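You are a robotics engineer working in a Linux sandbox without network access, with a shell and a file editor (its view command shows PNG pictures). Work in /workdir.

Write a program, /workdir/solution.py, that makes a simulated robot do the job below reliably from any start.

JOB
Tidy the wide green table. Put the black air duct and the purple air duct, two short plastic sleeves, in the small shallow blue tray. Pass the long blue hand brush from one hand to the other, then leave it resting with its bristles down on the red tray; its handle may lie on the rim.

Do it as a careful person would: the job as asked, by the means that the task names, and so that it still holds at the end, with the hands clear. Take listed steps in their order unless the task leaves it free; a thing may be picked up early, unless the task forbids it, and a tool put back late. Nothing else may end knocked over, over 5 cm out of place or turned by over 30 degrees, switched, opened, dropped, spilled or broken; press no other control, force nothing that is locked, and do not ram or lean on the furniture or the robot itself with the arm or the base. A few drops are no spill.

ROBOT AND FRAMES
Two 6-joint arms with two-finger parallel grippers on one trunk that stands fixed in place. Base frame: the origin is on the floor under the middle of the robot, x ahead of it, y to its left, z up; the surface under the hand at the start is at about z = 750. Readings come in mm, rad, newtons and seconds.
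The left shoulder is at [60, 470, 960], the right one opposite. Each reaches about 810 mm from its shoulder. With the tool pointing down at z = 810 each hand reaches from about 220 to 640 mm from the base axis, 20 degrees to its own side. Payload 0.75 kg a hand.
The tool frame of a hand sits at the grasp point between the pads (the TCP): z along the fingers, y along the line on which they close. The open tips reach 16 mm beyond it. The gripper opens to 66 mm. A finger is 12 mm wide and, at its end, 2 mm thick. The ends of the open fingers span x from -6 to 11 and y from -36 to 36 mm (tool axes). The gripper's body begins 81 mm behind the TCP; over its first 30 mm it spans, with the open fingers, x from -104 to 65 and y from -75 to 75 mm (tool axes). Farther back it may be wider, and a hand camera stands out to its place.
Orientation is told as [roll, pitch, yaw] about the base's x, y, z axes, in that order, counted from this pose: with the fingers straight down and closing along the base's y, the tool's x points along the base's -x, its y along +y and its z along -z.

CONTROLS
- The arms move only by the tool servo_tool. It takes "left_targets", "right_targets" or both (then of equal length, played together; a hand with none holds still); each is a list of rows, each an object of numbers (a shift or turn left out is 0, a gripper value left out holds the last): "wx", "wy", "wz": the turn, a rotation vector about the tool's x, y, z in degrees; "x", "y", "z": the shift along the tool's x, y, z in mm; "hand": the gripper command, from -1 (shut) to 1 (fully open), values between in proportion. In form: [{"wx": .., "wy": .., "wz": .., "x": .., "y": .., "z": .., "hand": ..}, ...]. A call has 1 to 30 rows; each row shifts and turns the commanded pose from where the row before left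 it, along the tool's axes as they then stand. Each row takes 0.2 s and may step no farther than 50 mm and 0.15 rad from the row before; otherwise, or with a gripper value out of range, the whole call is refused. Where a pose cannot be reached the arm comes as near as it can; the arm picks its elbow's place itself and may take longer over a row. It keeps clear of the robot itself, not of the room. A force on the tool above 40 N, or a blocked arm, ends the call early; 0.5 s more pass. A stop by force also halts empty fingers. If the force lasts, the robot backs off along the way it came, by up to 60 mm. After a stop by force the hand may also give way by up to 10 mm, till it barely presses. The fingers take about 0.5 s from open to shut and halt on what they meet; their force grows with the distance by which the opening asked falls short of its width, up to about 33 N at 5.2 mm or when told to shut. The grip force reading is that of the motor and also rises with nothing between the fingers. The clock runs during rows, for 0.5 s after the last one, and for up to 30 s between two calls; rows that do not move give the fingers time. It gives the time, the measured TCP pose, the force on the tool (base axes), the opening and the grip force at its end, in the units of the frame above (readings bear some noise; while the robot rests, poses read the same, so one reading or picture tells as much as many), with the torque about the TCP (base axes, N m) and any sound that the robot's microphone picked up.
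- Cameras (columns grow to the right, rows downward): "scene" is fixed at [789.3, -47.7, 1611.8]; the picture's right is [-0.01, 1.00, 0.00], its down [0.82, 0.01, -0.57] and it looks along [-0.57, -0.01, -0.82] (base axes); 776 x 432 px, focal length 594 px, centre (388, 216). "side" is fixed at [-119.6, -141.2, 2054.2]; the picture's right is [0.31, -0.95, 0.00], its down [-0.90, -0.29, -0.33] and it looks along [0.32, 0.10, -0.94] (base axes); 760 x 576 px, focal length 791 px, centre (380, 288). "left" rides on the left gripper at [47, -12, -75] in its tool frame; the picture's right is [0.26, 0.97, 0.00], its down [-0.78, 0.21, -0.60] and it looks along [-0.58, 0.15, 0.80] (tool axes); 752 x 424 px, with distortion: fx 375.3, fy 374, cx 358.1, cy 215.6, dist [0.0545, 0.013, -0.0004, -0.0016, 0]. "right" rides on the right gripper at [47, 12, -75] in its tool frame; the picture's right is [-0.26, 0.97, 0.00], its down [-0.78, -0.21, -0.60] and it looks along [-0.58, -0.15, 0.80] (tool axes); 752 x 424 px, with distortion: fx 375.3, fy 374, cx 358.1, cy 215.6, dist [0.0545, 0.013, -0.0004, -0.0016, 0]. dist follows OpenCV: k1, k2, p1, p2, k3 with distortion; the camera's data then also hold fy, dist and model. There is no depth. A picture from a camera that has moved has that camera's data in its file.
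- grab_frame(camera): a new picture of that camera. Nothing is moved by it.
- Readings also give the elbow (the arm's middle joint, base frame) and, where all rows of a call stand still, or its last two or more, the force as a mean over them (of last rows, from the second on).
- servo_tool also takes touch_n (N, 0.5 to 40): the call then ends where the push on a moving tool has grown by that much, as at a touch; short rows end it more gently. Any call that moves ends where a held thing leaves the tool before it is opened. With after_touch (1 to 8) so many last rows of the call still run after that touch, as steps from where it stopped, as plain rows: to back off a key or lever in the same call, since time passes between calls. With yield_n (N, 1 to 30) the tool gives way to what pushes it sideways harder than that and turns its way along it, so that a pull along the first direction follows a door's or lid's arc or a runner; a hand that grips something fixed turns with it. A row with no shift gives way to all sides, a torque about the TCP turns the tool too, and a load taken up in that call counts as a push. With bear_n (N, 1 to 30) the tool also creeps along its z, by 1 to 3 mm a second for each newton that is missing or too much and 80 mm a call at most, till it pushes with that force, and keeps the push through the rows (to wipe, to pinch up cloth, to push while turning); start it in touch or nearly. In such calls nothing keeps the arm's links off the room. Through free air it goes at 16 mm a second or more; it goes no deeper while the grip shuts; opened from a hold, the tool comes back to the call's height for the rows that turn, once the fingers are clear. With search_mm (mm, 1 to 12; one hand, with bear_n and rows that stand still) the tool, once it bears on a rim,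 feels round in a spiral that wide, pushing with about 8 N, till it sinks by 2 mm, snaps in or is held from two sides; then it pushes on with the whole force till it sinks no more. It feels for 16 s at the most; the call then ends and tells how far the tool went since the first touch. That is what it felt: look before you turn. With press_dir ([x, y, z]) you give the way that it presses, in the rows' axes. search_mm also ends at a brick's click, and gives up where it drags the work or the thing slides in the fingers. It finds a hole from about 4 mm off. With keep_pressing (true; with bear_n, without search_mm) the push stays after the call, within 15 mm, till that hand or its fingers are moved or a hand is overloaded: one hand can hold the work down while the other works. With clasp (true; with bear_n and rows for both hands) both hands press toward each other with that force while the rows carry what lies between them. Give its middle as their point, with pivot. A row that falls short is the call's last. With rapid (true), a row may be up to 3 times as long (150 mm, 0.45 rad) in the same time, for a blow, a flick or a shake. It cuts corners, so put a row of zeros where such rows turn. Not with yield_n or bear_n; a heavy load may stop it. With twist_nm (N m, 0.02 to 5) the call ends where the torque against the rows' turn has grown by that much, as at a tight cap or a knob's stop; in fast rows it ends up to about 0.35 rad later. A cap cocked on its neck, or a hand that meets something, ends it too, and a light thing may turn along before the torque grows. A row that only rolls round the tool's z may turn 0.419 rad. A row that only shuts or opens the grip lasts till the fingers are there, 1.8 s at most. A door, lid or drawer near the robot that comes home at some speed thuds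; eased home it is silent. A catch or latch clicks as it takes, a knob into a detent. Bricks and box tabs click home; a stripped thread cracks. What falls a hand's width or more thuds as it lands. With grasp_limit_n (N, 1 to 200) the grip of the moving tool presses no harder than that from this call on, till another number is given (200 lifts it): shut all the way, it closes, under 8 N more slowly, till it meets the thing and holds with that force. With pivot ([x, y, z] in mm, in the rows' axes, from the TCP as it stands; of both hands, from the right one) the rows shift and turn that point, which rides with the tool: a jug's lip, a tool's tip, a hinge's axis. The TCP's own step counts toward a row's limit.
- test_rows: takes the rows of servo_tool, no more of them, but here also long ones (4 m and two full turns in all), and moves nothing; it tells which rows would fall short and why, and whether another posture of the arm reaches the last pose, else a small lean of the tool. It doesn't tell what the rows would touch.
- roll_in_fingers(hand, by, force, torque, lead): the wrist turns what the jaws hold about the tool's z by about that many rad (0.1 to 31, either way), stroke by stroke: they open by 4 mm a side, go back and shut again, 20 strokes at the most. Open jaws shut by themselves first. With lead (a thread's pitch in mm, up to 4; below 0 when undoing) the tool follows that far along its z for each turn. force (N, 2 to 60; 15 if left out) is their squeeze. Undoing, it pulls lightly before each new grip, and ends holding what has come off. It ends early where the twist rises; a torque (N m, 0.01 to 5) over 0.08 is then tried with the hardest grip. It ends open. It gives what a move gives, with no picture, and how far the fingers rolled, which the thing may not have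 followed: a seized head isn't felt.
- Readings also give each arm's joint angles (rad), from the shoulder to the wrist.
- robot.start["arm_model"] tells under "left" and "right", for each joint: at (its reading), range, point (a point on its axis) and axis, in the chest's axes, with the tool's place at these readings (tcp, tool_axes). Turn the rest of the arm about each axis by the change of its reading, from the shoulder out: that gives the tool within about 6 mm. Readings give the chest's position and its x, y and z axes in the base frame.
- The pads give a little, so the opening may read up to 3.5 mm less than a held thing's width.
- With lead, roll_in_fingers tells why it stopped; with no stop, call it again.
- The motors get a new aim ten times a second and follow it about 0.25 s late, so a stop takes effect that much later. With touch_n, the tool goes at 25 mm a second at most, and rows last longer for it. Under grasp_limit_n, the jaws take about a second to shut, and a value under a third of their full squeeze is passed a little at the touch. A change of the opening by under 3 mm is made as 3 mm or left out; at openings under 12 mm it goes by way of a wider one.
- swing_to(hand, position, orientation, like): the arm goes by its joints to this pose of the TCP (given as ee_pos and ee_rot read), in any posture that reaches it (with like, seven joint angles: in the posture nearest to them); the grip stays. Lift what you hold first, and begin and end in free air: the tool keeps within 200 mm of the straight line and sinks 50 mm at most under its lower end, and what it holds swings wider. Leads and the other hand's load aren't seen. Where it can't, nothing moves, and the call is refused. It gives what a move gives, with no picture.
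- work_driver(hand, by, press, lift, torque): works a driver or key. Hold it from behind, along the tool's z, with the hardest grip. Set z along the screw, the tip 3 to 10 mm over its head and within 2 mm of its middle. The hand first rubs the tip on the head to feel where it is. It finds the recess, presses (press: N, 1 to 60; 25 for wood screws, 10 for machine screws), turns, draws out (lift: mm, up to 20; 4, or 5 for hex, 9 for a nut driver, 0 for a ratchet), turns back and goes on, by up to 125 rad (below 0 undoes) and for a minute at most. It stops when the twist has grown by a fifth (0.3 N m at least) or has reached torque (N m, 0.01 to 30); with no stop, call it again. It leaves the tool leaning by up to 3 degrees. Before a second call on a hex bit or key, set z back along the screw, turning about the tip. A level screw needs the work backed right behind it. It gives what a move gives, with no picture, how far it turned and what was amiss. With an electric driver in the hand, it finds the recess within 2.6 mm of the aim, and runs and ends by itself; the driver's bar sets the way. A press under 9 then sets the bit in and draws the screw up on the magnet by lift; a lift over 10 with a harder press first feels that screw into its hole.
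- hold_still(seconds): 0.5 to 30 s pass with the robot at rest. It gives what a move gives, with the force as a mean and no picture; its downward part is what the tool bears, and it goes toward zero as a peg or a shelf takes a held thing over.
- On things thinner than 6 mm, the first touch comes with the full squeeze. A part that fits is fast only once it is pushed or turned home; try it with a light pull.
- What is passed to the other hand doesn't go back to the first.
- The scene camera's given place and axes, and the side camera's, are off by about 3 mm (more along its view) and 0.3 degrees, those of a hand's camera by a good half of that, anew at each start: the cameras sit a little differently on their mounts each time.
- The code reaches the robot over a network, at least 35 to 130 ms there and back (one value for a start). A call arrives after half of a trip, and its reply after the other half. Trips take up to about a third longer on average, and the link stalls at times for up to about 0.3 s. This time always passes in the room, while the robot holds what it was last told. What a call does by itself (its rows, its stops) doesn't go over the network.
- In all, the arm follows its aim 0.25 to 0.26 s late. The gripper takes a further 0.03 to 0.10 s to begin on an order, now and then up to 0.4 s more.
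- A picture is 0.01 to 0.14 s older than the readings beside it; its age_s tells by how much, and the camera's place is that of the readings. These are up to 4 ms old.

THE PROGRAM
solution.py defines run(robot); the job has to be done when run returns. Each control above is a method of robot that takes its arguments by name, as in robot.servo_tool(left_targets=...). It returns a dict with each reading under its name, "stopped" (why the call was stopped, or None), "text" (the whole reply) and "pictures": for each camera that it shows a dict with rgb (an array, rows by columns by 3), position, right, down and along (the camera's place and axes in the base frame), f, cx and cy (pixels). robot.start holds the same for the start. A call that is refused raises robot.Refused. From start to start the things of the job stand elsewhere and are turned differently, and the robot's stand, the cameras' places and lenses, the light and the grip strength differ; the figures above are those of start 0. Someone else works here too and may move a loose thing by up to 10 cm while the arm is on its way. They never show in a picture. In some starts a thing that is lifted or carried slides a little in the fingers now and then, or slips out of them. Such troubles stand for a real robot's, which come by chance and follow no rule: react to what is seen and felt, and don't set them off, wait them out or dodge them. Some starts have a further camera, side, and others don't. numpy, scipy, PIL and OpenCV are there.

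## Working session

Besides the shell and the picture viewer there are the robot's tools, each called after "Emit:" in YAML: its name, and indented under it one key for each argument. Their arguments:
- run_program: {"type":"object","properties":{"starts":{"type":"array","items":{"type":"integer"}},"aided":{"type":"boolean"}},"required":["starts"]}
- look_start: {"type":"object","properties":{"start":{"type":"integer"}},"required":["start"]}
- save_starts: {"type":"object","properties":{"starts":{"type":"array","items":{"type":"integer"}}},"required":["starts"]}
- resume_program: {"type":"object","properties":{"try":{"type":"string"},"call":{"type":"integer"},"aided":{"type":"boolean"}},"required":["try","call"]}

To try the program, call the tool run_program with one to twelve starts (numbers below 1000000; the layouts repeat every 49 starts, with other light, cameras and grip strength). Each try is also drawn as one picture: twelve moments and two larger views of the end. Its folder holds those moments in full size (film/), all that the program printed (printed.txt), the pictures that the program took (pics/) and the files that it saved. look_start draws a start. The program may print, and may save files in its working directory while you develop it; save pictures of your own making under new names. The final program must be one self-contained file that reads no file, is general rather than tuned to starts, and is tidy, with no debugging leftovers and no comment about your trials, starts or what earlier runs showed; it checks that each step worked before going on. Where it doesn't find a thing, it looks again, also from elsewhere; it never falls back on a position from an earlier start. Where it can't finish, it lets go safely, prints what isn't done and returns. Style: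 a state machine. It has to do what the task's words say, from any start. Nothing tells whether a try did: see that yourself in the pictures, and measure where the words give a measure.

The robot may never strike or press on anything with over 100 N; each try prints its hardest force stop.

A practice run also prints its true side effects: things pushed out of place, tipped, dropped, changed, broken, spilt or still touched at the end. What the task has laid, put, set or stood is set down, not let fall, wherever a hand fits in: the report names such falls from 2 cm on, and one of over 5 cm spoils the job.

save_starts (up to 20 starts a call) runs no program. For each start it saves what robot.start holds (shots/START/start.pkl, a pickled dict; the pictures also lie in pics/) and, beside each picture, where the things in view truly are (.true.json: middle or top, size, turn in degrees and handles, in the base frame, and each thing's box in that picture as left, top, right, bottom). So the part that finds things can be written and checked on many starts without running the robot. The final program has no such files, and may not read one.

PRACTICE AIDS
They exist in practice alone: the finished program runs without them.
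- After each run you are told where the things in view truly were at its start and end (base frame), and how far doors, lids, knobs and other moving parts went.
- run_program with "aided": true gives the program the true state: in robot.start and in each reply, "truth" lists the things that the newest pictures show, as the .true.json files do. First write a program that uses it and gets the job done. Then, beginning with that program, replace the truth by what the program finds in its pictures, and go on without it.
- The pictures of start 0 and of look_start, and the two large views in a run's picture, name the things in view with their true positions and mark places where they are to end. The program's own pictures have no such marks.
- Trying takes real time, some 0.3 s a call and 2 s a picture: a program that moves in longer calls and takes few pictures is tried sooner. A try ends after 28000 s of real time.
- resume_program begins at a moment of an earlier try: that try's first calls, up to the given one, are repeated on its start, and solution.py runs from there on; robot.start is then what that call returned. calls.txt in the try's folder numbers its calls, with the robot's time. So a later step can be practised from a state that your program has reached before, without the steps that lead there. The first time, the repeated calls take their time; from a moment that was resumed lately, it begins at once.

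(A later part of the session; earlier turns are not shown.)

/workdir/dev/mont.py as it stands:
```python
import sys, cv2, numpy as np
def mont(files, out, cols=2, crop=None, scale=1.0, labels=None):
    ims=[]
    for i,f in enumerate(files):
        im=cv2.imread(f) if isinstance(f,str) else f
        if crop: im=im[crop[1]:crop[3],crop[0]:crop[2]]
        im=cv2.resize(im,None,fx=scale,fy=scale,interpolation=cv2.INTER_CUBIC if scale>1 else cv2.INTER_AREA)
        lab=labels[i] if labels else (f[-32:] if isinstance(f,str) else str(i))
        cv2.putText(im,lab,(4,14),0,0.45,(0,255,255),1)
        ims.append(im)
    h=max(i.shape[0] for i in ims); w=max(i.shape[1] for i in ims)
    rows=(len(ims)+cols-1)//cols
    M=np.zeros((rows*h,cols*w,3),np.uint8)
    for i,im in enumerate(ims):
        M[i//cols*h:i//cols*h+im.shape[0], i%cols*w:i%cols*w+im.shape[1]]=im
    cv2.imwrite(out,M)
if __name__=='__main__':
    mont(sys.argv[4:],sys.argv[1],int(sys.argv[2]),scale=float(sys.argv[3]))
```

Emit:
run_program:
  starts: [18,649,702,752,803,853,903,954,1004,1054,1104,1154]
  aided: true

```text
start 18: the program ran to its end; ended at 122 s after 110 calls; force stops 0; side effects: none; picture: runs/021_start18/film.png
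truly, at the start (base frame, mm): air duct middle [342.0, 52.0, 763.0], turned -168.0 degrees; blue tray middle [328.0, 220.0, 764.0], turned -169.0 degrees; air duct middle [420.0, 63.0, 763.0], turned -12.0 degrees; hand brush middle [286.0, -151.0, 789.0], turned -98.0 degrees; red reject tray middle [425.0, -200.0, 785.0], turned -90.0 degrees; fan power button middle [526.0, 195.0, 773.0], slid to -0.0 (shut 0.0, open 2.0); fan power button middle [520.0, -64.0, 773.0], slid to -0.0 (shut 0.0, open 2.0); battery cell middle [545.0, 147.0, 768.0], turned -90.0 degrees; cell spring middle [533.0, -146.0, 764.0], slid to -0.0 (shut 0.0, open 3.0); fan housing middle [545.0, 191.0, 774.0], turned -90.0 degrees; fan housing middle [539.0, -70.0, 774.0], turned -95.0 degrees; trim ring middle [550.0, -308.0, 816.0], turned -90.0 degrees; motor lead middle [573.0, 261.0, 789.0]; air duct middle [550.0, -306.0, 799.0], turned -90.0 degrees; impeller middle [550.0, -306.0, 797.0], turned -90.0 degrees
truly, at the end (base frame, mm): air duct middle [362.0, 226.0, 767.0], turned -142.0 degrees; blue tray middle [330.0, 221.0, 764.0], turned -169.0 degrees; air duct middle [298.0, 214.0, 767.0], turned -77.0 degrees; hand brush middle [419.0, -160.0, 802.0], turned -89.0 degrees; red reject tray middle [425.0, -200.0, 785.0], turned -90.0 degrees; trim ring middle [550.0, -308.0, 816.0], turned -90.0 degrees; fan power button middle [531.0, -356.0, 773.0], slid to -0.0 (shut 0.0, open 2.0); handle cover middle [550.0, -397.0, 781.0], turned -90.0 degrees; air duct middle [550.0, -306.0, 799.0], turned -90.0 degrees; impeller middle [550.0, -306.0, 797.0], turned -90.0 degrees; hand fan middle [550.0, -360.0, 774.0], turned -90.0 degrees; handle cover middle [548.0, 336.0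, 760.0], turned -6.0 degrees; handle cover middle [554.0, 338.0, 757.0], turned 7.0 degrees; handle cover middle [548.0, 338.0, 751.0], turned 4.0 degrees; handle cover middle [551.0, 336.0, 754.0], turned -3.0 degrees; motor lead middle [573.0, 261.0, 789.0]
truly, parts that move: fan power button slides from 0 (shut) to 2 (open) mm: -0 at the start, -0 to -0 on the way, -0 at the end; cell spring slides from 0 (shut) to 3 (open) mm: -0 at the start, -0 to 1.3 on the way, -0 at the end; motor shaft turns from 0 (shut) to 360 (open) degrees: 0 at the start, 0 to 0 on the way, 0 at the end
surv appr pick stow veri appr pick stow veri appr pick pres(l41r30Nr-15) take lay(r-56f30F) veri chec
The job is done.

start 649: the program ran to its end; ended at 134 s after 118 calls; force stops 0; side effects: none; picture: runs/021_start649/film.png
truly, at the start (base frame, mm): air duct middle [328.0, -8.0, 763.0], turned -2.0 degrees; blue tray middle [363.0, 167.0, 764.0], turned -66.0 degrees; air duct middle [439.0, -67.0, 763.0], turned -11.0 degrees; hand brush middle [310.0, -189.0, 789.0], turned -90.0 degrees; red reject tray middle [425.0, -250.0, 785.0], turned -90.0 degrees; trim ring middle [550.0, -359.0, 816.0], turned -90.0 degrees; air duct middle [550.0, -356.0, 799.0], turned -90.0 degrees; impeller middle [550.0, -356.0, 797.0], turned -90.0 degrees; fan housing middle [539.0, -120.0, 774.0], turned -95.0 degrees; fan power button middle [531.0, -406.0, 773.0], slid to -0.0 (shut 0.0, open 2.0); impeller middle [605.0, -210.0, 757.0], turned -90.0 degrees; hand fan middle [550.0, -411.0, 774.0], turned -90.0 degrees; fan power button middle [526.0, 145.0, 773.0], slid to -0.0 (shut 0.0, open 2.0); trim ring middle [645.0, -358.0, 816.0], turned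 -90.0 degrees; battery cell middle [545.0, 97.0, 768.0], turned -90.0 degrees; fan housing middle [545.0, 140.0, 774.0], turned -90.0 degrees
truly, at the end (base frame, mm): air duct middle [374.0, 128.0, 767.0], turned 60.0 degrees; blue tray middle [363.0, 170.0, 764.0], turned -66.0 degrees; air duct middle [349.0, 196.0, 767.0], turned -107.0 degrees; hand brush middle [429.0, -206.0, 803.0], turned -90.0 degrees; red reject tray middle [427.0, -252.0, 785.0], turned -90.0 degrees; trim ring middle [550.0, -359.0, 816.0], turned -90.0 degrees; fan power button middle [531.0, -406.0, 773.0], slid to -0.0 (shut 0.0, open 2.0); air duct middle [550.0, -356.0, 799.0], turned -90.0 degrees; impeller middle [550.0, -356.0, 797.0], turned -90.0 degrees; handle cover middle [550.0, -447.0, 781.0], turned -90.0 degrees; hand fan middle [550.0, -411.0, 774.0], turned -90.0 degrees; handle cover middle [548.0, 286.0, 760.0], turned -6.0 degrees; handle cover middle [554.0, 288.0, 757.0], turned 7.0 degrees; handle cover middle [548.0, 288.0, 751.0], turned 4.0 degrees; handle cover middle [551.0, 286.0, 754.0], turned -3.0 degrees; trim ring middle [645.0, -358.0, 816.0], turned -90.0 degrees
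truly, parts that move: fan power button slides from 0 (shut) to 2 (open) mm: -0 at the start, -0 to -0 on the way, -0 at the end; cell spring slides from 0 (shut) to 3 (open) mm: 1.3 at the start, 1.3 to 1.3 on the way, 1.3 at the end; motor shaft turns from 0 (shut) to 360 (open) degrees: 0 at the start, 0 to 0 on the way, 0 at the end
surv appr pick stow veri appr pick stow veri appr pick pres(l55r43N) take lay(r-56f10F) veri chec
The job is done.

start 702: the program ran to its end; ended at 135 s after 119 calls; force stops 0; side effects: none; picture: runs/021_start702/film.png
truly, at the start (base frame, mm): air duct middle [309.0, 189.0, 763.0], turned -167.0 degrees; blue tray middle [426.0, 205.0, 764.0], turned 97.0 degrees; air duct middle [433.0, 21.0, 763.0], turned 35.0 degrees; hand brush middle [325.0, -134.0, 789.0], turned -88.0 degrees; red reject tray middle [475.0, -200.0, 785.0], turned -90.0 degrees; fan power button middle [576.0, 195.0, 773.0], slid to -0.0 (shut 0.0, open 2.0); fan power button middle [570.0, -65.0, 773.0], slid to -0.0 (shut 0.0, open 2.0); battery cell middle [595.0, 147.0, 768.0], turned -90.0 degrees; fan housing middle [595.0, 190.0, 774.0], turned -90.0 degrees; fan housing middle [589.0, -70.0, 774.0], turned -95.0 degrees; trim ring middle [600.0, -309.0, 816.0], turned -90.0 degrees; air duct middle [600.0, -306.0, 799.0], turned -90.0 degrees; impeller middle [600.0, -306.0, 797.0], turned -90.0 degrees; motor lead middle [624.0, 261.0, 789.0]; motor core middle [600.0, -303.0, 772.0], turned -90.0 degrees; impeller middle [655.0, -160.0, 757.0], turned -90.0 degrees
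truly, at the end (base frame, mm): air duct middle [424.0, 237.0, 767.0], turned -96.0 degrees; blue tray middle [427.0, 205.0, 764.0], turned 97.0 degrees; air duct middle [432.0, 171.0, 767.0], turned 84.0 degrees; hand brush middle [476.0, -155.0, 803.0], turned -91.0 degrees; red reject tray middle [475.0, -200.0, 785.0], turned -90.0 degrees; trim ring middle [600.0, -309.0, 816.0], turned -90.0 degrees; fan power button middle [581.0, -356.0, 773.0], slid to -0.0 (shut 0.0, open 2.0); handle cover middle [600.0, -397.0, 781.0], turned -90.0 degrees; air duct middle [600.0, -306.0, 799.0], turned -90.0 degrees; impeller middle [600.0, -306.0, 797.0], turned -90.0 degrees; hand fan middle [600.0, -361.0, 774.0], turned -90.0 degrees; handle cover middle [598.0, 336.0, 760.0], turned -6.0 degrees; motor core middle [600.0, -303.0, 772.0], turned -90.0 degrees; handle cover middle [598.0, 338.0, 751.0], turned 4.0 degrees; handle cover middle [604.0, 338.0, 757.0], turned 7.0 degrees; handle cover middle [601.0, 336.0, 754.0], turned -3.0 degrees
truly, parts that move: fan power button slides from 0 (shut) to 2 (open) mm: -0 at the start, -0 to -0 on the way, -0 at the end; motor shaft turns from 0 (shut) to 360 (open) degrees: 0 at the start, 0 to 0 on the way, 0 at the end; cell spring slides from 0 (shut) to 3 (open) mm: 1.3 at the start, -0 to 1.3 on the way, -0 at the end
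surv appr pick appr pick stow veri appr pick stow veri appr pick pres(l49r38N) take lay(r-56f20F) veri chec
The job is done.

start 752: the program ran to its end; ended at 129 s after 111 calls; force stops 0; side effects: none; picture: runs/021_start752/film.png
truly, at the start (base frame, mm): air duct middle [266.0, 59.0, 763.0], turned 28.0 degrees; blue tray middle [340.0, 215.0, 764.0], turned 23.0 degrees; air duct middle [441.0, 60.0, 763.0], turned -71.0 degrees; hand brush middle [267.0, -244.0, 789.0], turned 96.0 degrees; red reject tray middle [425.0, -200.0, 785.0], turned -90.0 degrees; fan power button middle [526.0, 195.0, 773.0], slid to -0.0 (shut 0.0, open 2.0); cell spring middle [545.0, 113.0, 763.0], slid to 1.3 (shut 0.0, open 3.0); battery cell middle [545.0, 147.0, 768.0], turned -90.0 degrees; fan housing middle [545.0, 190.0, 774.0], turned -90.0 degrees; fan housing middle [539.0, -70.0, 774.0], turned -95.0 degrees; motor lead middle [574.0, 261.0, 789.0]; air duct middle [620.0, 150.0, 763.0], turned -90.0 degrees; motor shaft middle [622.0, -5.0, 780.0], turned to 0.0 degrees (shut 0.0, open 360.0); motor core middle [622.0, -5.0, 764.0], turned -90.0 degrees; impeller middle [622.0, 255.0, 789.0], turned -90.0 degrees; cell spring middle [533.0, -146.0, 764.0], slid to -0.0 (shut 0.0, open 3.0)
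truly, at the end (base frame, mm): air duct middle [371.0, 228.0, 767.0], turned 52.0 degrees; blue tray middle [340.0, 215.0, 764.0], turned 23.0 degrees; air duct middle [311.0, 202.0, 767.0], turned -108.0 degrees; hand brush middle [427.0, -246.0, 803.0], turned 92.0 degrees; red reject tray middle [425.0, -200.0, 785.0], turned -90.0 degrees; trim ring middle [550.0, -309.0, 816.0], turned -90.0 degrees; fan power button middle [531.0, -356.0, 773.0], slid to -0.0 (shut 0.0, open 2.0); handle cover middle [550.0, -397.0, 781.0], turned -90.0 degrees; air duct middle [550.0, -306.0, 799.0], turned -90.0 degrees; impeller middle [550.0, -306.0, 797.0], turned -90.0 degrees; hand fan middle [550.0, -361.0, 774.0], turned -90.0 degrees; motor core middle [550.0, -303.0, 772.0], turned -90.0 degrees; handle cover middle [548.0, 336.0, 760.0], turned -6.0 degrees; handle cover middle [554.0, 338.0, 757.0], turned 7.0 degrees; handle cover middle [551.0, 336.0, 754.0], turned -3.0 degrees; fan power button middle [625.0, -356.0, 773.0], slid to -0.0 (shut 0.0, open 2.0)
truly, parts that move: fan power button slides from 0 (shut) to 2 (open) mm: -0 at the start, -0 to -0 on the way, -0 at the end; cell spring slides from 0 (shut) to 3 (open) mm: 1.3 at the start, -0 to 1.3 on the way, -0 at the end; motor shaft turns from 0 (shut) to 360 (open) degrees: 0 at the start, 0 to 0 on the way, 0 at the end
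surv appr pick stow veri appr pick stow veri appr pick pres(l-77f40F) take lay(r6r22F) veri chec
The job is done.

start 803: the program ran to its end; ended at 55 s after 53 calls; force stops 0; side effects: duct is still touched; picture: runs/021_start803/film.png
truly, at the start (base frame, mm): air duct middle [347.0, 0.0, 763.0], turned 102.0 degrees; blue tray middle [386.0, 233.0, 764.0], turned 179.0 degrees; air duct middle [454.0, -5.0, 763.0], turned -6.0 degrees; hand brush middle [275.0, -262.0, 789.0], turned -87.0 degrees; red reject tray middle [425.0, -250.0, 785.0], turned -90.0 degrees; trim ring middle [550.0, -359.0, 816.0], turned -90.0 degrees; air duct middle [550.0, -356.0, 799.0], turned -90.0 degrees; impeller middle [550.0, -356.0, 797.0], turned -90.0 degrees; fan power button middle [526.0, 145.0, 773.0], slid to -0.0 (shut 0.0, open 2.0); fan housing middle [539.0, -120.0, 774.0], turned -95.0 degrees; fan housing middle [545.0, 140.0, 774.0], turned -90.0 degrees; battery cell middle [545.0, 97.0, 768.0], turned -90.0 degrees; fan power button middle [531.0, -406.0, 773.0], slid to -0.0 (shut 0.0, open 2.0); hand fan middle [550.0, -411.0, 774.0], turned -90.0 degrees; impeller middle [605.0, -210.0, 757.0], turned -90.0 degrees; trim ring middle [645.0, -358.0, 816.0], turned -90.0 degrees
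truly, at the end (base frame, mm): air duct middle [435.0, 212.0, 767.0], turned 83.0 degrees; blue tray middle [395.0, 223.0, 764.0], turned 176.0 degrees; air duct middle [351.0, 220.0, 819.0], turned -71.0 degrees; hand brush middle [275.0, -262.0, 789.0], turned -87.0 degrees; red reject tray middle [425.0, -250.0, 785.0], turned -90.0 degrees; fan housing middle [545.0, 140.0, 774.0], turned -90.0 degrees; handle cover middle [548.0, 286.0, 760.0], turned -6.0 degrees; handle cover middle [551.0, 286.0, 754.0], turned -3.0 degrees; handle cover middle [554.0, 288.0, 757.0], turned 7.0 degrees; battery cell middle [545.0, 97.0, 768.0], turned -90.0 degrees; trim ring middle [550.0, -359.0, 816.0], turned -90.0 degrees; impeller middle [622.0, 205.0, 789.0], turned -90.0 degrees; motor core middle [622.0, 205.0, 764.0], turned -90.0 degrees; air duct middle [550.0, -356.0, 799.0], turned -90.0 degrees; fan power button middle [531.0, -406.0, 773.0], slid to -0.0 (shut 0.0, open 2.0); impeller middle [550.0, -356.0, 797.0], turned -90.0 degrees
truly, parts that move: fan power button slides from 0 (shut) to 2 (open) mm: -0 at the start, -0 to -0 on the way, -0 at the end; motor shaft turns from 0 (shut) to 360 (open) degrees: 0 at the start, 0 to 0 on the way, 0 at the end; cell spring slides from 0 (shut) to 3 (open) mm: 1.3 at the start, 1.3 to 1.3 on the way, 1.3 at the end
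surv appr pick stow veri appr pick stow
    ~~~~~~~~~~~^^^^^^^^^^^^^^^^^^^^^^^^
  File "solution.py", line 1097, in survey
    T = self.find_again(list(views.values()), thing)
  File "solution.py", line 1085, in find_again
    thing.witnesses = views * thing.askew
                      ~~~~~~^~~~~~~~~~~~~
TypeError: can't multiply sequence by non-int of type 'numpy.bool'

start 853: the program ran to its end; ended at 127 s after 113 calls; force stops 0; side effects: none; picture: runs/021_start853/film.png
truly, at the start (base frame, mm): air duct middle [333.0, 138.0, 763.0], turned -45.0 degrees; blue tray middle [293.0, 241.0, 764.0], turned 1.0 degrees; air duct middle [439.0, -19.0, 763.0], turned -100.0 degrees; hand brush middle [274.0, -66.0, 789.0], turned -90.0 degrees; red reject tray middle [425.0, -200.0, 785.0], turned -90.0 degrees; fan power button middle [526.0, 195.0, 773.0], slid to -0.0 (shut 0.0, open 2.0); fan housing middle [539.0, -70.0, 774.0], turned -95.0 degrees; trim ring middle [550.0, -309.0, 816.0], turned -90.0 degrees; fan housing middle [545.0, 190.0, 774.0], turned -90.0 degrees; battery cell middle [545.0, 147.0, 768.0], turned -90.0 degrees; air duct middle [550.0, -306.0, 799.0], turned -90.0 degrees; impeller middle [550.0, -306.0, 797.0], turned -90.0 degrees; impeller middle [605.0, -160.0, 757.0], turned -90.0 degrees; hand fan middle [550.0, -361.0, 774.0], turned -90.0 degrees; impeller middle [622.0, 255.0, 789.0], turned -90.0 degrees; handle cover middle [548.0, 336.0, 760.0], turned -6.0 degrees
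truly, at the end (base frame, mm): air duct middle [325.0, 240.0, 767.0], turned -24.0 degrees; blue tray middle [293.0, 242.0, 764.0], turned 1.0 degrees; air duct middle [265.0, 247.0, 767.0], turned 62.0 degrees; hand brush middle [418.0, -145.0, 804.0], turned -90.0 degrees; red reject tray middle [425.0, -200.0, 785.0], turned -90.0 degrees; trim ring middle [550.0, -309.0, 816.0], turned -90.0 degrees; fan power button middle [531.0, -356.0, 773.0], slid to -0.0 (shut 0.0, open 2.0); handle cover middle [550.0, -397.0, 781.0], turned -90.0 degrees; air duct middle [550.0, -306.0, 799.0], turned -90.0 degrees; impeller middle [550.0, -306.0, 797.0], turned -90.0 degrees; hand fan middle [550.0, -361.0, 774.0], turned -90.0 degrees; handle cover middle [548.0, 336.0, 760.0], turned -6.0 degrees; handle cover middle [554.0, 338.0, 757.0], turned 7.0 degrees; handle cover middle [548.0, 338.0, 751.0], turned 4.0 degrees; handle cover middle [551.0, 336.0, 754.0], turned -3.0 degrees; fan power button middle [625.0, -356.0, 773.0], slid to -0.0 (shut 0.0, open 2.0)
truly, parts that move: fan power button slides from 0 (shut) to 2 (open) mm: -0 at the start, -0 to -0 on the way, -0 at the end; cell spring slides from 0 (shut) to 3 (open) mm: 1.3 at the start, 1.3 to 1.3 on the way, 1.3 at the end; motor shaft turns from 0 (shut) to 360 (open) degrees: 0 at the start, 0 to 0 on the way, 0 at the end
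surv appr pick stow veri appr pick stow veri appr pick pres(l6r22F) take lay(r-77f40F) veri chec
[ 94 105.0] SLID brush [-7,-3,-5] [0,12,1]
The job is done.

start 903: the program ran to its end; ended at 134 s after 114 calls; force stops 0; side effects: none; picture: runs/021_start903/film.png
truly, at the start (base frame, mm): air duct middle [344.0, 72.0, 763.0], turned 16.0 degrees; blue tray middle [338.0, 242.0, 764.0], turned -66.0 degrees; air duct middle [424.0, 44.0, 763.0], turned -58.0 degrees; hand brush middle [310.0, -189.0, 789.0], turned -90.0 degrees; red reject tray middle [425.0, -250.0, 785.0], turned -90.0 degrees; fan power button middle [526.0, 145.0, 773.0], slid to -0.0 (shut 0.0, open 2.0); battery cell middle [545.0, 97.0, 768.0], turned -90.0 degrees; fan housing middle [545.0, 140.0, 774.0], turned -90.0 degrees; cell spring middle [545.0, 63.0, 763.0], slid to 1.3 (shut 0.0, open 3.0); motor lead middle [574.0, 211.0, 789.0]; fan power button middle [520.0, -115.0, 773.0], slid to -0.0 (shut 0.0, open 2.0); air duct middle [620.0, 100.0, 763.0], turned -90.0 degrees; fan housing middle [539.0, -120.0, 774.0], turned -95.0 degrees; handle cover middle [548.0, 286.0, 760.0], turned -6.0 degrees; impeller middle [622.0, 205.0, 789.0], turned -90.0 degrees; handle cover middle [551.0, 286.0, 754.0], turned -3.0 degrees
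truly, at the end (base frame, mm): air duct middle [351.0, 210.0, 767.0], turned 56.0 degrees; blue tray middle [338.0, 242.0, 764.0], turned -66.0 degrees; air duct middle [324.0, 270.0, 767.0], turned 41.0 degrees; hand brush middle [424.0, -201.0, 803.0], turned -90.0 degrees; red reject tray middle [428.0, -250.0, 785.0], turned -89.0 degrees; trim ring middle [550.0, -359.0, 816.0], turned -90.0 degrees; air duct middle [550.0, -356.0, 799.0], turned -90.0 degrees; fan power button middle [531.0, -406.0, 773.0], slid to -0.0 (shut 0.0, open 2.0); impeller middle [550.0, -356.0, 797.0], turned -90.0 degrees; handle cover middle [550.0, -447.0, 781.0], turned -90.0 degrees; hand fan middle [550.0, -411.0, 774.0], turned -90.0 degrees; handle cover middle [548.0, 286.0, 760.0], turned -6.0 degrees; handle cover middle [554.0, 288.0, 757.0], turned 7.0 degrees; handle cover middle [551.0, 286.0, 754.0], turned -3.0 degrees; trim ring middle [645.0, -358.0, 816.0], turned -90.0 degrees; fan power button middle [625.0, -406.0, 773.0], slid to -0.0 (shut 0.0, open 2.0)
truly, parts that move: fan power button slides from 0 (shut) to 2 (open) mm: -0 at the start, -0 to -0 on the way, -0 at the end; cell spring slides from 0 (shut) to 3 (open) mm: 1.3 at the start, 1.3 to 1.3 on the way, 1.3 at the end; motor shaft turns from 0 (shut) to 360 (open) degrees: 0 at the start, 0 to 0 on the way, 0 at the end
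surv appr pick stow veri appr pick stow veri appr pick pres(l41r30Nr-30) take lay(r-56f30F) veri chec
[ 79  90.8] SLID brush [1,-0,3] [0,13,-0]
The job is done.

start 954: the program ran to its end; ended at 132 s after 120 calls; force stops 0; side effects: none; picture: runs/021_start954/film.png
truly, at the start (base frame, mm): air duct middle [393.0, 99.0, 763.0], turned -90.0 degrees; blue tray middle [485.0, 274.0, 764.0], turned -86.0 degrees; air duct middle [480.0, 36.0, 763.0], turned -70.0 degrees; hand brush middle [355.0, -126.0, 789.0], turned -84.0 degrees; red reject tray middle [525.0, -150.0, 785.0], turned -90.0 degrees; fan power button middle [620.0, -14.0, 773.0], slid to -0.0 (shut 0.0, open 2.0); fan power button middle [626.0, 245.0, 773.0], slid to -0.0 (shut 0.0, open 2.0); battery cell middle [645.0, 197.0, 768.0], turned -90.0 degrees; fan housing middle [639.0, -20.0, 774.0], turned -95.0 degrees; fan housing middle [645.0, 241.0, 774.0], turned -90.0 degrees; trim ring middle [650.0, -258.0, 816.0], turned -90.0 degrees; cell spring middle [633.0, -96.0, 764.0], slid to -0.0 (shut 0.0, open 3.0); air duct middle [650.0, -256.0, 799.0], turned -90.0 degrees; impeller middle [650.0, -256.0, 797.0], turned -90.0 degrees; fan power button middle [631.0, -306.0, 773.0], slid to -0.0 (shut 0.0, open 2.0)
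truly, at the end (base frame, mm): air duct middle [488.0, 240.0, 767.0], turned -27.0 degrees; blue tray middle [486.0, 276.0, 764.0], turned -86.0 degrees; air duct middle [484.0, 309.0, 767.0], turned 9.0 degrees; hand brush middle [525.0, -105.0, 803.0], turned -90.0 degrees; red reject tray middle [525.0, -150.0, 785.0], turned -90.0 degrees; fan power button middle [631.0, -306.0, 773.0], slid to -0.0 (shut 0.0, open 2.0); handle cover middle [650.0, -347.0, 781.0], turned -90.0 degrees; trim ring middle [650.0, -258.0, 816.0], turned -90.0 degrees; handle cover middle [648.0, 386.0, 760.0], turned -6.0 degrees; handle cover middle [648.0, 388.0, 751.0], turned 4.0 degrees; handle cover middle [651.0, 386.0, 754.0], turned -3.0 degrees; hand fan middle [650.0, -310.0, 774.0], turned -90.0 degrees; handle cover middle [654.0, 388.0, 757.0], turned 7.0 degrees; air duct middle [650.0, -256.0, 799.0], turned -90.0 degrees; impeller middle [650.0, -256.0, 797.0], turned -90.0 degrees; motor lead middle [673.0, 311.0, 789.0]
truly, parts that move: fan power button slides from 0 (shut) to 2 (open) mm: -0 at the start, -0 to -0 on the way, -0 at the end; cell spring slides from 0 (shut) to 3 (open) mm: -0 at the start, -0 to 1.3 on the way, -0 at the end; motor shaft turns from 0 (shut) to 360 (open) degrees: 0 at the start, 0 to 0 on the way, 0 at the end
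surv appr pick appr pick stow veri appr pick stow veri appr pick pres(l49r38N) take lay(r-56f30F) veri chec
The job is done.

start 1004: the program ran to its end; ended at 154 s after 121 calls; force stops 0; side effects: none; picture: runs/021_start1004/film.png
truly, at the start (base frame, mm): air duct middle [373.0, 114.0, 763.0], turned 148.0 degrees; blue tray middle [327.0, 292.0, 764.0], turned -33.0 degrees; air duct middle [376.0, -15.0, 763.0], turned -113.0 degrees; hand brush middle [227.0, -109.0, 789.0], turned -90.0 degrees; red reject tray middle [375.0, -200.0, 785.0], turned -90.0 degrees; fan power button middle [470.0, -65.0, 773.0], slid to -0.0 (shut 0.0, open 2.0); fan housing middle [489.0, -70.0, 774.0], turned -95.0 degrees; trim ring middle [500.0, -308.0, 816.0], turned -90.0 degrees; impeller middle [555.0, -160.0, 757.0], turned -90.0 degrees; motor shaft middle [572.0, -5.0, 780.0], turned to 0.0 degrees (shut 0.0, open 360.0); air duct middle [592.0, -85.0, 763.0], turned -90.0 degrees; motor core middle [572.0, -5.0, 764.0], turned -90.0 degrees; hand fan middle [500.0, -361.0, 774.0], turned -90.0 degrees; trim ring middle [595.0, -308.0, 816.0], turned -90.0 degrees; air duct middle [595.0, -306.0, 799.0], turned -90.0 degrees; battery cell middle [495.0, 147.0, 768.0], turned -90.0 degrees
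truly, at the end (base frame, mm): air duct middle [354.0, 272.0, 767.0], turned -136.0 degrees; blue tray middle [327.0, 292.0, 764.0], turned -33.0 degrees; air duct middle [299.0, 309.0, 767.0], turned 37.0 degrees; hand brush middle [373.0, -152.0, 803.0], turned -89.0 degrees; red reject tray middle [375.0, -200.0, 785.0], turned -90.0 degrees; trim ring middle [500.0, -308.0, 816.0], turned -90.0 degrees; fan power button middle [481.0, -356.0, 773.0], slid to -0.0 (shut 0.0, open 2.0); handle cover middle [500.0, -397.0, 781.0], turned -90.0 degrees; air duct middle [500.0, -306.0, 799.0], turned -90.0 degrees; impeller middle [500.0, -306.0, 797.0], turned -90.0 degrees; hand fan middle [500.0, -361.0, 774.0], turned -90.0 degrees; motor core middle [500.0, -303.0, 772.0], turned -90.0 degrees; handle cover middle [498.0, 336.0, 760.0], turned -6.0 degrees; handle cover middle [504.0, 338.0, 757.0], turned 7.0 degrees; handle cover middle [501.0, 336.0, 754.0], turned -3.0 degrees; handle cover middle [498.0, 338.0, 751.0], turned 4.0 degrees
truly, parts that move: fan power button slides from 0 (shut) to 2 (open) mm: -0 at the start, -0 to -0 on the way, -0 at the end; motor shaft turns from 0 (shut) to 360 (open) degrees: 0 at the start, 0 to 0 on the way, 0 at the end; cell spring slides from 0 (shut) to 3 (open) mm: 1.3 at the start, -0 to 1.3 on the way, -0 at the end
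surv appr pick appr pick stow veri appr pick stow veri appr pick pres(l49r38Nr15) take lay(r-56f20F) veri chec
The job is done.

start 1054: the program ran to its end; ended at 134 s after 116 calls; force stops 0; side effects: none; picture: runs/021_start1054/film.png
truly, at the start (base frame, mm): air duct middle [268.0, 261.0, 763.0], turned 9.0 degrees; blue tray middle [380.0, 280.0, 764.0], turned -90.0 degrees; air duct middle [279.0, 140.0, 763.0], turned -153.0 degrees; hand brush middle [260.0, -89.0, 789.0], turned -90.0 degrees; red reject tray middle [375.0, -150.0, 785.0], turned -90.0 degrees; fan power button middle [470.0, -15.0, 773.0], slid to -0.0 (shut 0.0, open 2.0); fan housing middle [489.0, -20.0, 774.0], turned -95.0 degrees; trim ring middle [500.0, -258.0, 816.0], turned -90.0 degrees; impeller middle [555.0, -110.0, 757.0], turned -90.0 degrees; air duct middle [500.0, -256.0, 799.0], turned -90.0 degrees; motor shaft middle [572.0, 45.0, 780.0], turned to 0.0 degrees (shut 0.0, open 360.0); impeller middle [500.0, -256.0, 797.0], turned -90.0 degrees; fan power button middle [476.0, 245.0, 773.0], slid to -0.0 (shut 0.0, open 2.0); motor core middle [572.0, 45.0, 764.0], turned -90.0 degrees; air duct middle [592.0, -35.0, 763.0], turned -90.0 degrees; fan housing middle [495.0, 240.0, 774.0], turned -90.0 degrees
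truly, at the end (base frame, mm): air duct middle [382.0, 248.0, 767.0], turned 24.0 degrees; blue tray middle [379.0, 284.0, 764.0], turned -90.0 degrees; air duct middle [376.0, 317.0, 767.0], turned -62.0 degrees; hand brush middle [385.0, -104.0, 803.0], turned -91.0 degrees; red reject tray middle [379.0, -153.0, 785.0], turned -91.0 degrees; handle cover middle [500.0, -347.0, 781.0], turned -90.0 degrees; trim ring middle [500.0, -258.0, 816.0], turned -90.0 degrees; handle cover middle [498.0, 386.0, 760.0], turned -6.0 degrees; hand fan middle [500.0, -311.0, 774.0], turned -90.0 degrees; handle cover middle [504.0, 388.0, 757.0], turned 7.0 degrees; handle cover middle [501.0, 386.0, 754.0], turned -3.0 degrees; handle cover middle [498.0, 388.0, 751.0], turned 4.0 degrees; air duct middle [500.0, -256.0, 799.0], turned -90.0 degrees; impeller middle [500.0, -256.0, 797.0], turned -90.0 degrees; fan housing middle [495.0, 240.0, 774.0], turned -90.0 degrees; impeller middle [572.0, 305.0, 789.0], turned -90.0 degrees
truly, parts that move: fan power button slides from 0 (shut) to 2 (open) mm: -0 at the start, -0 to -0 on the way, -0 at the end; motor shaft turns from 0 (shut) to 360 (open) degrees: 0 at the start, 0 to 0 on the way, 0 at the end; cell spring slides from 0 (shut) to 3 (open) mm: 1.3 at the start, 1.3 to 1.3 on the way, 1.3 at the end
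surv appr pick stow veri appr pick stow veri appr pick pres(l41r30N) take lay(r-56f30F) veri chec
The job is done.

start 1104: the program ran to its end; ended at 149 s after 133 calls; force stops 0; side effects: none; picture: runs/021_start1104/film.png
truly, at the start (base frame, mm): air duct middle [292.0, 30.0, 763.0], turned 135.0 degrees; blue tray middle [276.0, 180.0, 764.0], turned -72.0 degrees; air duct middle [396.0, 141.0, 763.0], turned 114.0 degrees; hand brush middle [228.0, -227.0, 789.0], turned -88.0 degrees; red reject tray middle [375.0, -250.0, 785.0], turned -90.0 degrees; fan power button middle [476.0, 145.0, 773.0], slid to -0.0 (shut 0.0, open 2.0); trim ring middle [500.0, -358.0, 816.0], turned -90.0 degrees; cell spring middle [483.0, -196.0, 764.0], slid to -0.0 (shut 0.0, open 3.0); fan power button middle [470.0, -115.0, 773.0], slid to -0.0 (shut 0.0, open 2.0); fan housing middle [495.0, 140.0, 774.0], turned -90.0 degrees; battery cell middle [495.0, 97.0, 768.0], turned -90.0 degrees; air duct middle [500.0, -356.0, 799.0], turned -90.0 degrees; fan housing middle [489.0, -120.0, 774.0], turned -95.0 degrees; impeller middle [500.0, -356.0, 797.0], turned -90.0 degrees; motor lead middle [524.0, 211.0, 789.0]; impeller middle [555.0, -210.0, 757.0], turned -90.0 degrees
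truly, at the end (base frame, mm): air duct middle [289.0, 148.0, 767.0], turned -74.0 degrees; blue tray middle [277.0, 178.0, 764.0], turned -72.0 degrees; air duct middle [268.0, 207.0, 767.0], turned 131.0 degrees; hand brush middle [370.0, -201.0, 803.0], turned -89.0 degrees; red reject tray middle [375.0, -250.0, 785.0], turned -90.0 degrees; trim ring middle [500.0, -358.0, 816.0], turned -90.0 degrees; air duct middle [500.0, -356.0, 799.0], turned -90.0 degrees; impeller middle [500.0, -356.0, 797.0], turned -90.0 degrees; fan power button middle [481.0, -406.0, 773.0], slid to -0.0 (shut 0.0, open 2.0); handle cover middle [500.0, -447.0, 781.0], turned -90.0 degrees; hand fan middle [500.0, -411.0, 774.0], turned -90.0 degrees; motor core middle [500.0, -353.0, 772.0], turned -90.0 degrees; handle cover middle [498.0, 286.0, 760.0], turned -6.0 degrees; handle cover middle [504.0, 288.0, 757.0], turned 7.0 degrees; handle cover middle [498.0, 288.0, 751.0], turned 4.0 degrees; handle cover middle [501.0, 286.0, 754.0], turned -3.0 degrees
truly, parts that move: fan power button slides from 0 (shut) to 2 (open) mm: -0 at the start, -0 to -0 on the way, -0 at the end; cell spring slides from 0 (shut) to 3 (open) mm: -0 at the start, -0 to 1.3 on the way, -0 at the end; motor shaft turns from 0 (shut) to 360 (open) degrees: 0 at the start, 0 to 0 on the way, 0 at the end
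surv appr pick appr pick stow veri appr pick stow veri appr pick pres(l55r43Nr15) take lay(r-56f10F) veri chec
[ 94 104.7] SLID brush [4,-1,0] [0,19,-0]
The job is done.

start 1154: the program ran to its end; ended at 134 s after 116 calls; force stops 0; side effects: none; picture: runs/021_start1154/film.png
truly, at the start (base frame, mm): air duct middle [323.0, -1.0, 763.0], turned 92.0 degrees; blue tray middle [304.0, 260.0, 764.0], turned -29.0 degrees; air duct middle [440.0, 17.0, 763.0], turned -1.0 degrees; hand brush middle [265.0, -263.0, 789.0], turned 78.0 degrees; red reject tray middle [425.0, -200.0, 785.0], turned -90.0 degrees; fan power button middle [526.0, 195.0, 773.0], slid to -0.0 (shut 0.0, open 2.0); cell spring middle [545.0, 113.0, 763.0], slid to 1.3 (shut 0.0, open 3.0); battery cell middle [545.0, 147.0, 768.0], turned -90.0 degrees; fan power button middle [520.0, -65.0, 773.0], slid to -0.0 (shut 0.0, open 2.0); fan housing middle [545.0, 190.0, 774.0], turned -90.0 degrees; fan housing middle [539.0, -70.0, 774.0], turned -95.0 degrees; motor lead middle [574.0, 261.0, 789.0]; motor shaft middle [622.0, -5.0, 780.0], turned to 0.0 degrees (shut 0.0, open 360.0); air duct middle [620.0, 150.0, 763.0], turned -90.0 degrees; motor core middle [622.0, -5.0, 764.0], turned -90.0 degrees; impeller middle [622.0, 255.0, 789.0], turned -90.0 degrees
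truly, at the end (base frame, mm): air duct middle [334.0, 244.0, 767.0], turned 62.0 degrees; blue tray middle [305.0, 260.0, 764.0], turned -29.0 degrees; air duct middle [276.0, 268.0, 767.0], turned -106.0 degrees; hand brush middle [425.0, -157.0, 802.0], turned -86.0 degrees; red reject tray middle [425.0, -200.0, 785.0], turned -90.0 degrees; trim ring middle [550.0, -309.0, 816.0], turned -90.0 degrees; fan power button middle [531.0, -356.0, 773.0], slid to -0.0 (shut 0.0, open 2.0); handle cover middle [550.0, -397.0, 781.0], turned -90.0 degrees; air duct middle [550.0, -306.0, 799.0], turned -90.0 degrees; impeller middle [550.0, -306.0, 797.0], turned -90.0 degrees; hand fan middle [550.0, -361.0, 774.0], turned -90.0 degrees; handle cover middle [548.0, 336.0, 760.0], turned -6.0 degrees; handle cover middle [554.0, 338.0, 757.0], turned 7.0 degrees; handle cover middle [548.0, 338.0, 751.0], turned 4.0 degrees; handle cover middle [551.0, 336.0, 754.0], turned -3.0 degrees; motor lead middle [574.0, 261.0, 789.0]
truly, parts that move: fan power button slides from 0 (shut) to 2 (open) mm: -0 at the start, -0 to -0 on the way, -0 at the end; cell spring slides from 0 (shut) to 3 (open) mm: 1.3 at the start, 1.3 to 1.3 on the way, 1.3 at the end; motor shaft turns from 0 (shut) to 360 (open) degrees: 0 at the start, 0 to 0 on the way, 0 at the end
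surv appr pick stow veri appr pick stow veri appr pick pres(r-56f10F) take lay(l55r43N) veri chec
[ 97 115.6] SLID brush [0,2,7] [-0,15,-0]
The job is done.
```

```bash
cd /workdir; cat runs/021_start803/log.txt | cut -c1-220 | head -60
```

```text
[  0   0.0] == survey black duct None None open 66.1 66.1
[  2   0.0] pic 1 scene rede[-0,-4,-0]138/162 blue[7,-15,-0]93/94 brue[5,-8,0]p-0r0(p0t0)154/167 pure[-1,-5,-0]26/47? blake[-6,-3,-0]12/46?
[  2   0.0] pic 2 side rede[2,-4,-0]112/112 blue[6,-17,-0]13/33? brue[4,-7,-0]p-0r-0(p0t0)156/163 pure[-2,-3,0]25/39 blake[-4,-4,-0]23/40
[  2   0.0] == choose black duct None None open 66.1 66.1
[  2   0.0] == approach black duct None None open 66.1 66.1
[  2   0.0] plans left:0.2 l10;
[  2   0.0] route right room 40 from [352,-226,1016] to [340,-400,980] 5
[  3   8.6] route left room 40 from [337,110,1042] to [317,27,868] 7
[  5  10.6] pic 3  l[315,27,866]sk[-2,-1,-4][2,-0,1] rede[-3,-3,-0]60/61 pure[-3,-3,-0]30/33 blake[-5,-3,-0]36/44
[  5  10.6] == pick black duct left l10 open 66.1 66.1
[  7  12.4] pic 4  l[338,2,812]sk[-2,-0,-6][2,-0,1] rede[-3,-3,-0]32/32 pure[-3,-3,-0]18/21 blake[-6,-3,-0]40/44
[  9  13.9] pic 5  l[340,1,799]sk[-2,-0,-6][1,-0,1] rede[-2,-4,-0]30/30 pure[-4,-3,-0]19/22 blake[-6,-2,-0]39/43
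[ 11  15.6] pic 6  l[341,0,773]sk[-2,0,-6][1,-0,1] rede[-2,-5,-0]24/24 pure[-4,-3,-0]20/20 blake[-6,-2,-0]36/40
[ 13  18.5] == choose black duct left l10 open 46.4 66.1
[ 13  18.5] == stow black duct left l10 open 46.4 66.1
[ 13  18.5] route left room 13 from [340,-0,787] to [427,216,827] 10
[ 16  21.2] pic 7 scene rede[2,-6,-0]147/162 blue[8,-16,-0]79/85 brue[5,-8,0]p-0r0(p0t0)161/167 pure[-4,-3,-0]16/47?
[ 16  21.2] pic 8 side rede[2,-7,-0]158/159 blue[7,-11,-0]60/65 brue[5,-8,-0]p-0r-0(p0t0)163/163 pure[-3,-6,-0]21/40?
[ 17  21.2] pic 9 suspect l[428,214,828]sk[-2,0,-6][1,-0,1] rede[-2,-5,-0]6/7? blue[9,-17,-0]0/17? pure[-3,-3,-0]21/21
[ 19  21.2] pic 10 scene rede[2,-7,-0]146/161 blue[8,-15,-0]80/86 brue[5,-8,0]p-0r0(p0t0)162/167 pure[-3,-2,-0]17/47?
[ 19  21.2] pic 11 side rede[2,-6,-0]156/159 blue[8,-12,-0]60/64 brue[5,-8,-0]p-0r0(p0t0)161/163 pure[-3,-6,-0]18/40?
[ 19  21.2] pic 12  l[425,214,828]sk[-4,-0,-5][1,0,0] rede[-2,-5,-0]6/7? blue[9,-17,-0]0/17? pure[-3,-3,-0]19/21 blake[-5,-1,-1]t3(2)29/29
[ 22  24.5] pic 13 scene rede[2,-6,-0]146/161 blue[8,-15,-0]82/82 brue[5,-8,0]p-0r0(p0t0)162/167 pure[-2,-4,-0]26/47?
[ 22  24.5] pic 14 side rede[1,-5,-0]142/159 blue[8,-13,-0]57/59 brue[5,-8,-0]p-0r0(p0t0)153/163 pure[-3,-7,-0]19/40?
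[ 23  24.5] pic 15  l[427,219,812]sk[-5,0,-5][1,0,0] rede[-2,-5,-0]6/6? blue[9,-17,-0]0/12? pure[-3,-3,-0]18/19 blake[-4,0,-1]t0(4)29/29
[ 25  26.6] TRAY blue tray [8,-9,0]
[ 26  29.5] lag left [3,51,8,-22,-6,15] [3,30,8,-22,-6,15] [-1,1,1,-1,-1,1]
[ 28  33.2] lag left [1,-13,-66,-67,97,73] [1,-13,-8,-45,30,30] [-1,-1,1,-1,1,1]
[ 28  33.2] == verify black duct left l10 open 54.7 66.1
[ 28  33.2] route left room 28 from [419,233,824] to [404,267,875] 2
[ 29  34.2] lag left [6,-9,-11,-45,31,21] [6,-9,-8,-45,30,8] [-1,-1,1,-1,1,-1]
[ 30  34.2] pic 16  l[406,266,875]sk[-3,-4,-5][1,1,0] rede[-1,-5,-0]55/55 blue[-3,-2,-0]47/47 pure[-2,-4,-0]31/31 blake[-3,-2,-0]25/32
[ 30  34.2] == choose black duct left l10 open 54.7 66.1
[ 30  34.2] == approach purple duct left l10 open 54.7 66.1
[ 30  34.2] plans left:1.7 l30;
[ 30  34.2] route left room 40 from [406,266,875] to [403,41,849] 6
[ 31  36.7] lag left [11,16,11,15,-4,-34] [11,16,8,8,-4,-8] [1,1,-1,-1,-1,1]
[ 32  36.7] pic 17  l[416,45,846]sk[1,-3,-5][1,1,1] rede[-1,-4,-0]6/6? pure[-4,-4,-0]40/41
[ 32  36.7] == pick purple duct left l30 open 54.7 66.1
[ 35  39.1] pic 18  l[433,13,806]sk[1,-3,-6][1,0,1] rede[-1,-5,-0]21/21 pure[-3,-4,-0]43/45
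[ 37  40.4] pic 19  l[440,1,795]sk[1,-3,-6][1,0,1] rede[-1,-6,-0]24/24 pure[-3,-4,-0]43/45
[ 42  44.9] pic 20  l[447,-4,768]sk[1,-3,-6][1,0,1] rede[-1,-6,-0]20/20 pure[-3,-3,-0]43/46
[ 46  49.2] == choose purple duct left l30 open 46.4 66.1
[ 46  49.2] == stow purple duct left l30 open 46.4 66.1
[ 46  49.2] route left room 16 from [448,-6,799] to [360,226,826] 12
[ 50  53.6] pic 21 scene rede[2,-7,-0]145/161 blue[6,-13,-0]80/88 brue[6,-8,0]p-0r0(p0t0)161/167 blake[6,-14,0]3/26?
[ 50  53.6] pic 22 side rede[2,-7,-0]133/158 blue[7,-13,-0]55/56 brue[6,-8,-0]p-0r0(p0t0)159/163 blake[5,-13,0]9/12?
[ 51  53.6] pic 23 suspect l[356,224,824]sk[1,-3,-6][1,0,1] rede[1,-3,-0]30/34 blue[3,-14,-0]2/17? brue[6,-8,0]p-0r0(p0t0)52/54 blake[9,-15,0]2/19?
Traceback (most recent call last):
  File "solution.py", line 1971, in run
    try: _run(Logged(robot))
         ~~~~^^^^^^^^^^^^^^^
  File "solution.py", line 1897, in run
    Job(robot).run()
    ~~~~~~~~~~~~~~^^
  File "solution.py", line 1519, in run
    state = state()
  File "solution.py", line 1773, in stow
    return self.setback(self.shift, 3) if place is None else self.put_in(arm, self.blue, place, 4.5)
                                                             ~~~~~~~~~~~^^^^^^^^^^^^^^^^^^^^^^^^^^^^
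```

View /workdir/runs/021_start803/film.png

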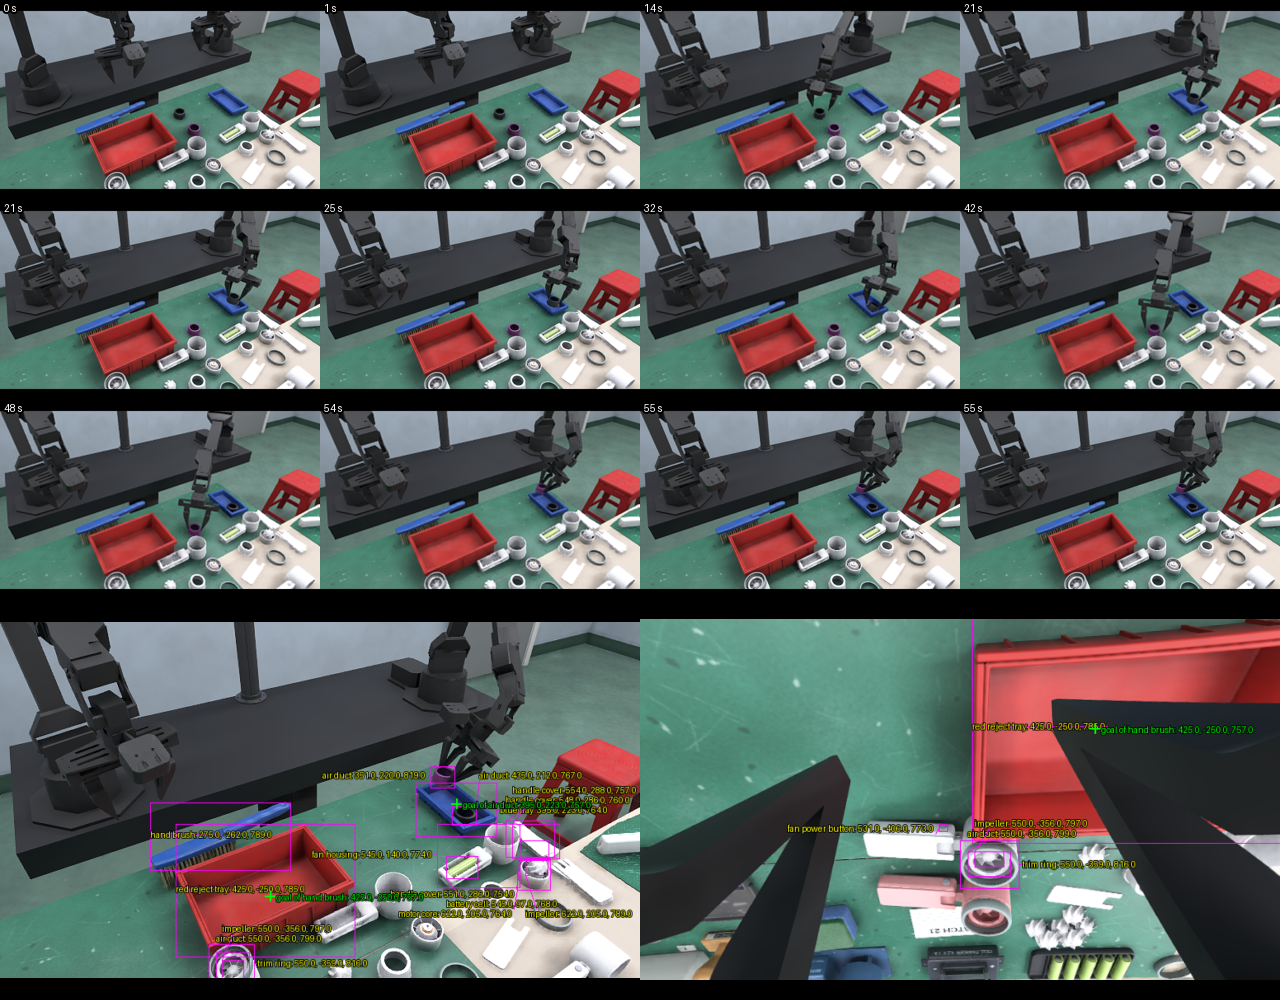

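```bash
cd /workdir; python3 dev/mont.py /tmp/m.png 2 1.0 runs/021_start803/dbg_001.jpg runs/021_start803/dbg_002.jpg runs/021_start803/dbg_009.jpg runs/021_start803/dbg_015.jpg
```

```text
(no output)
```

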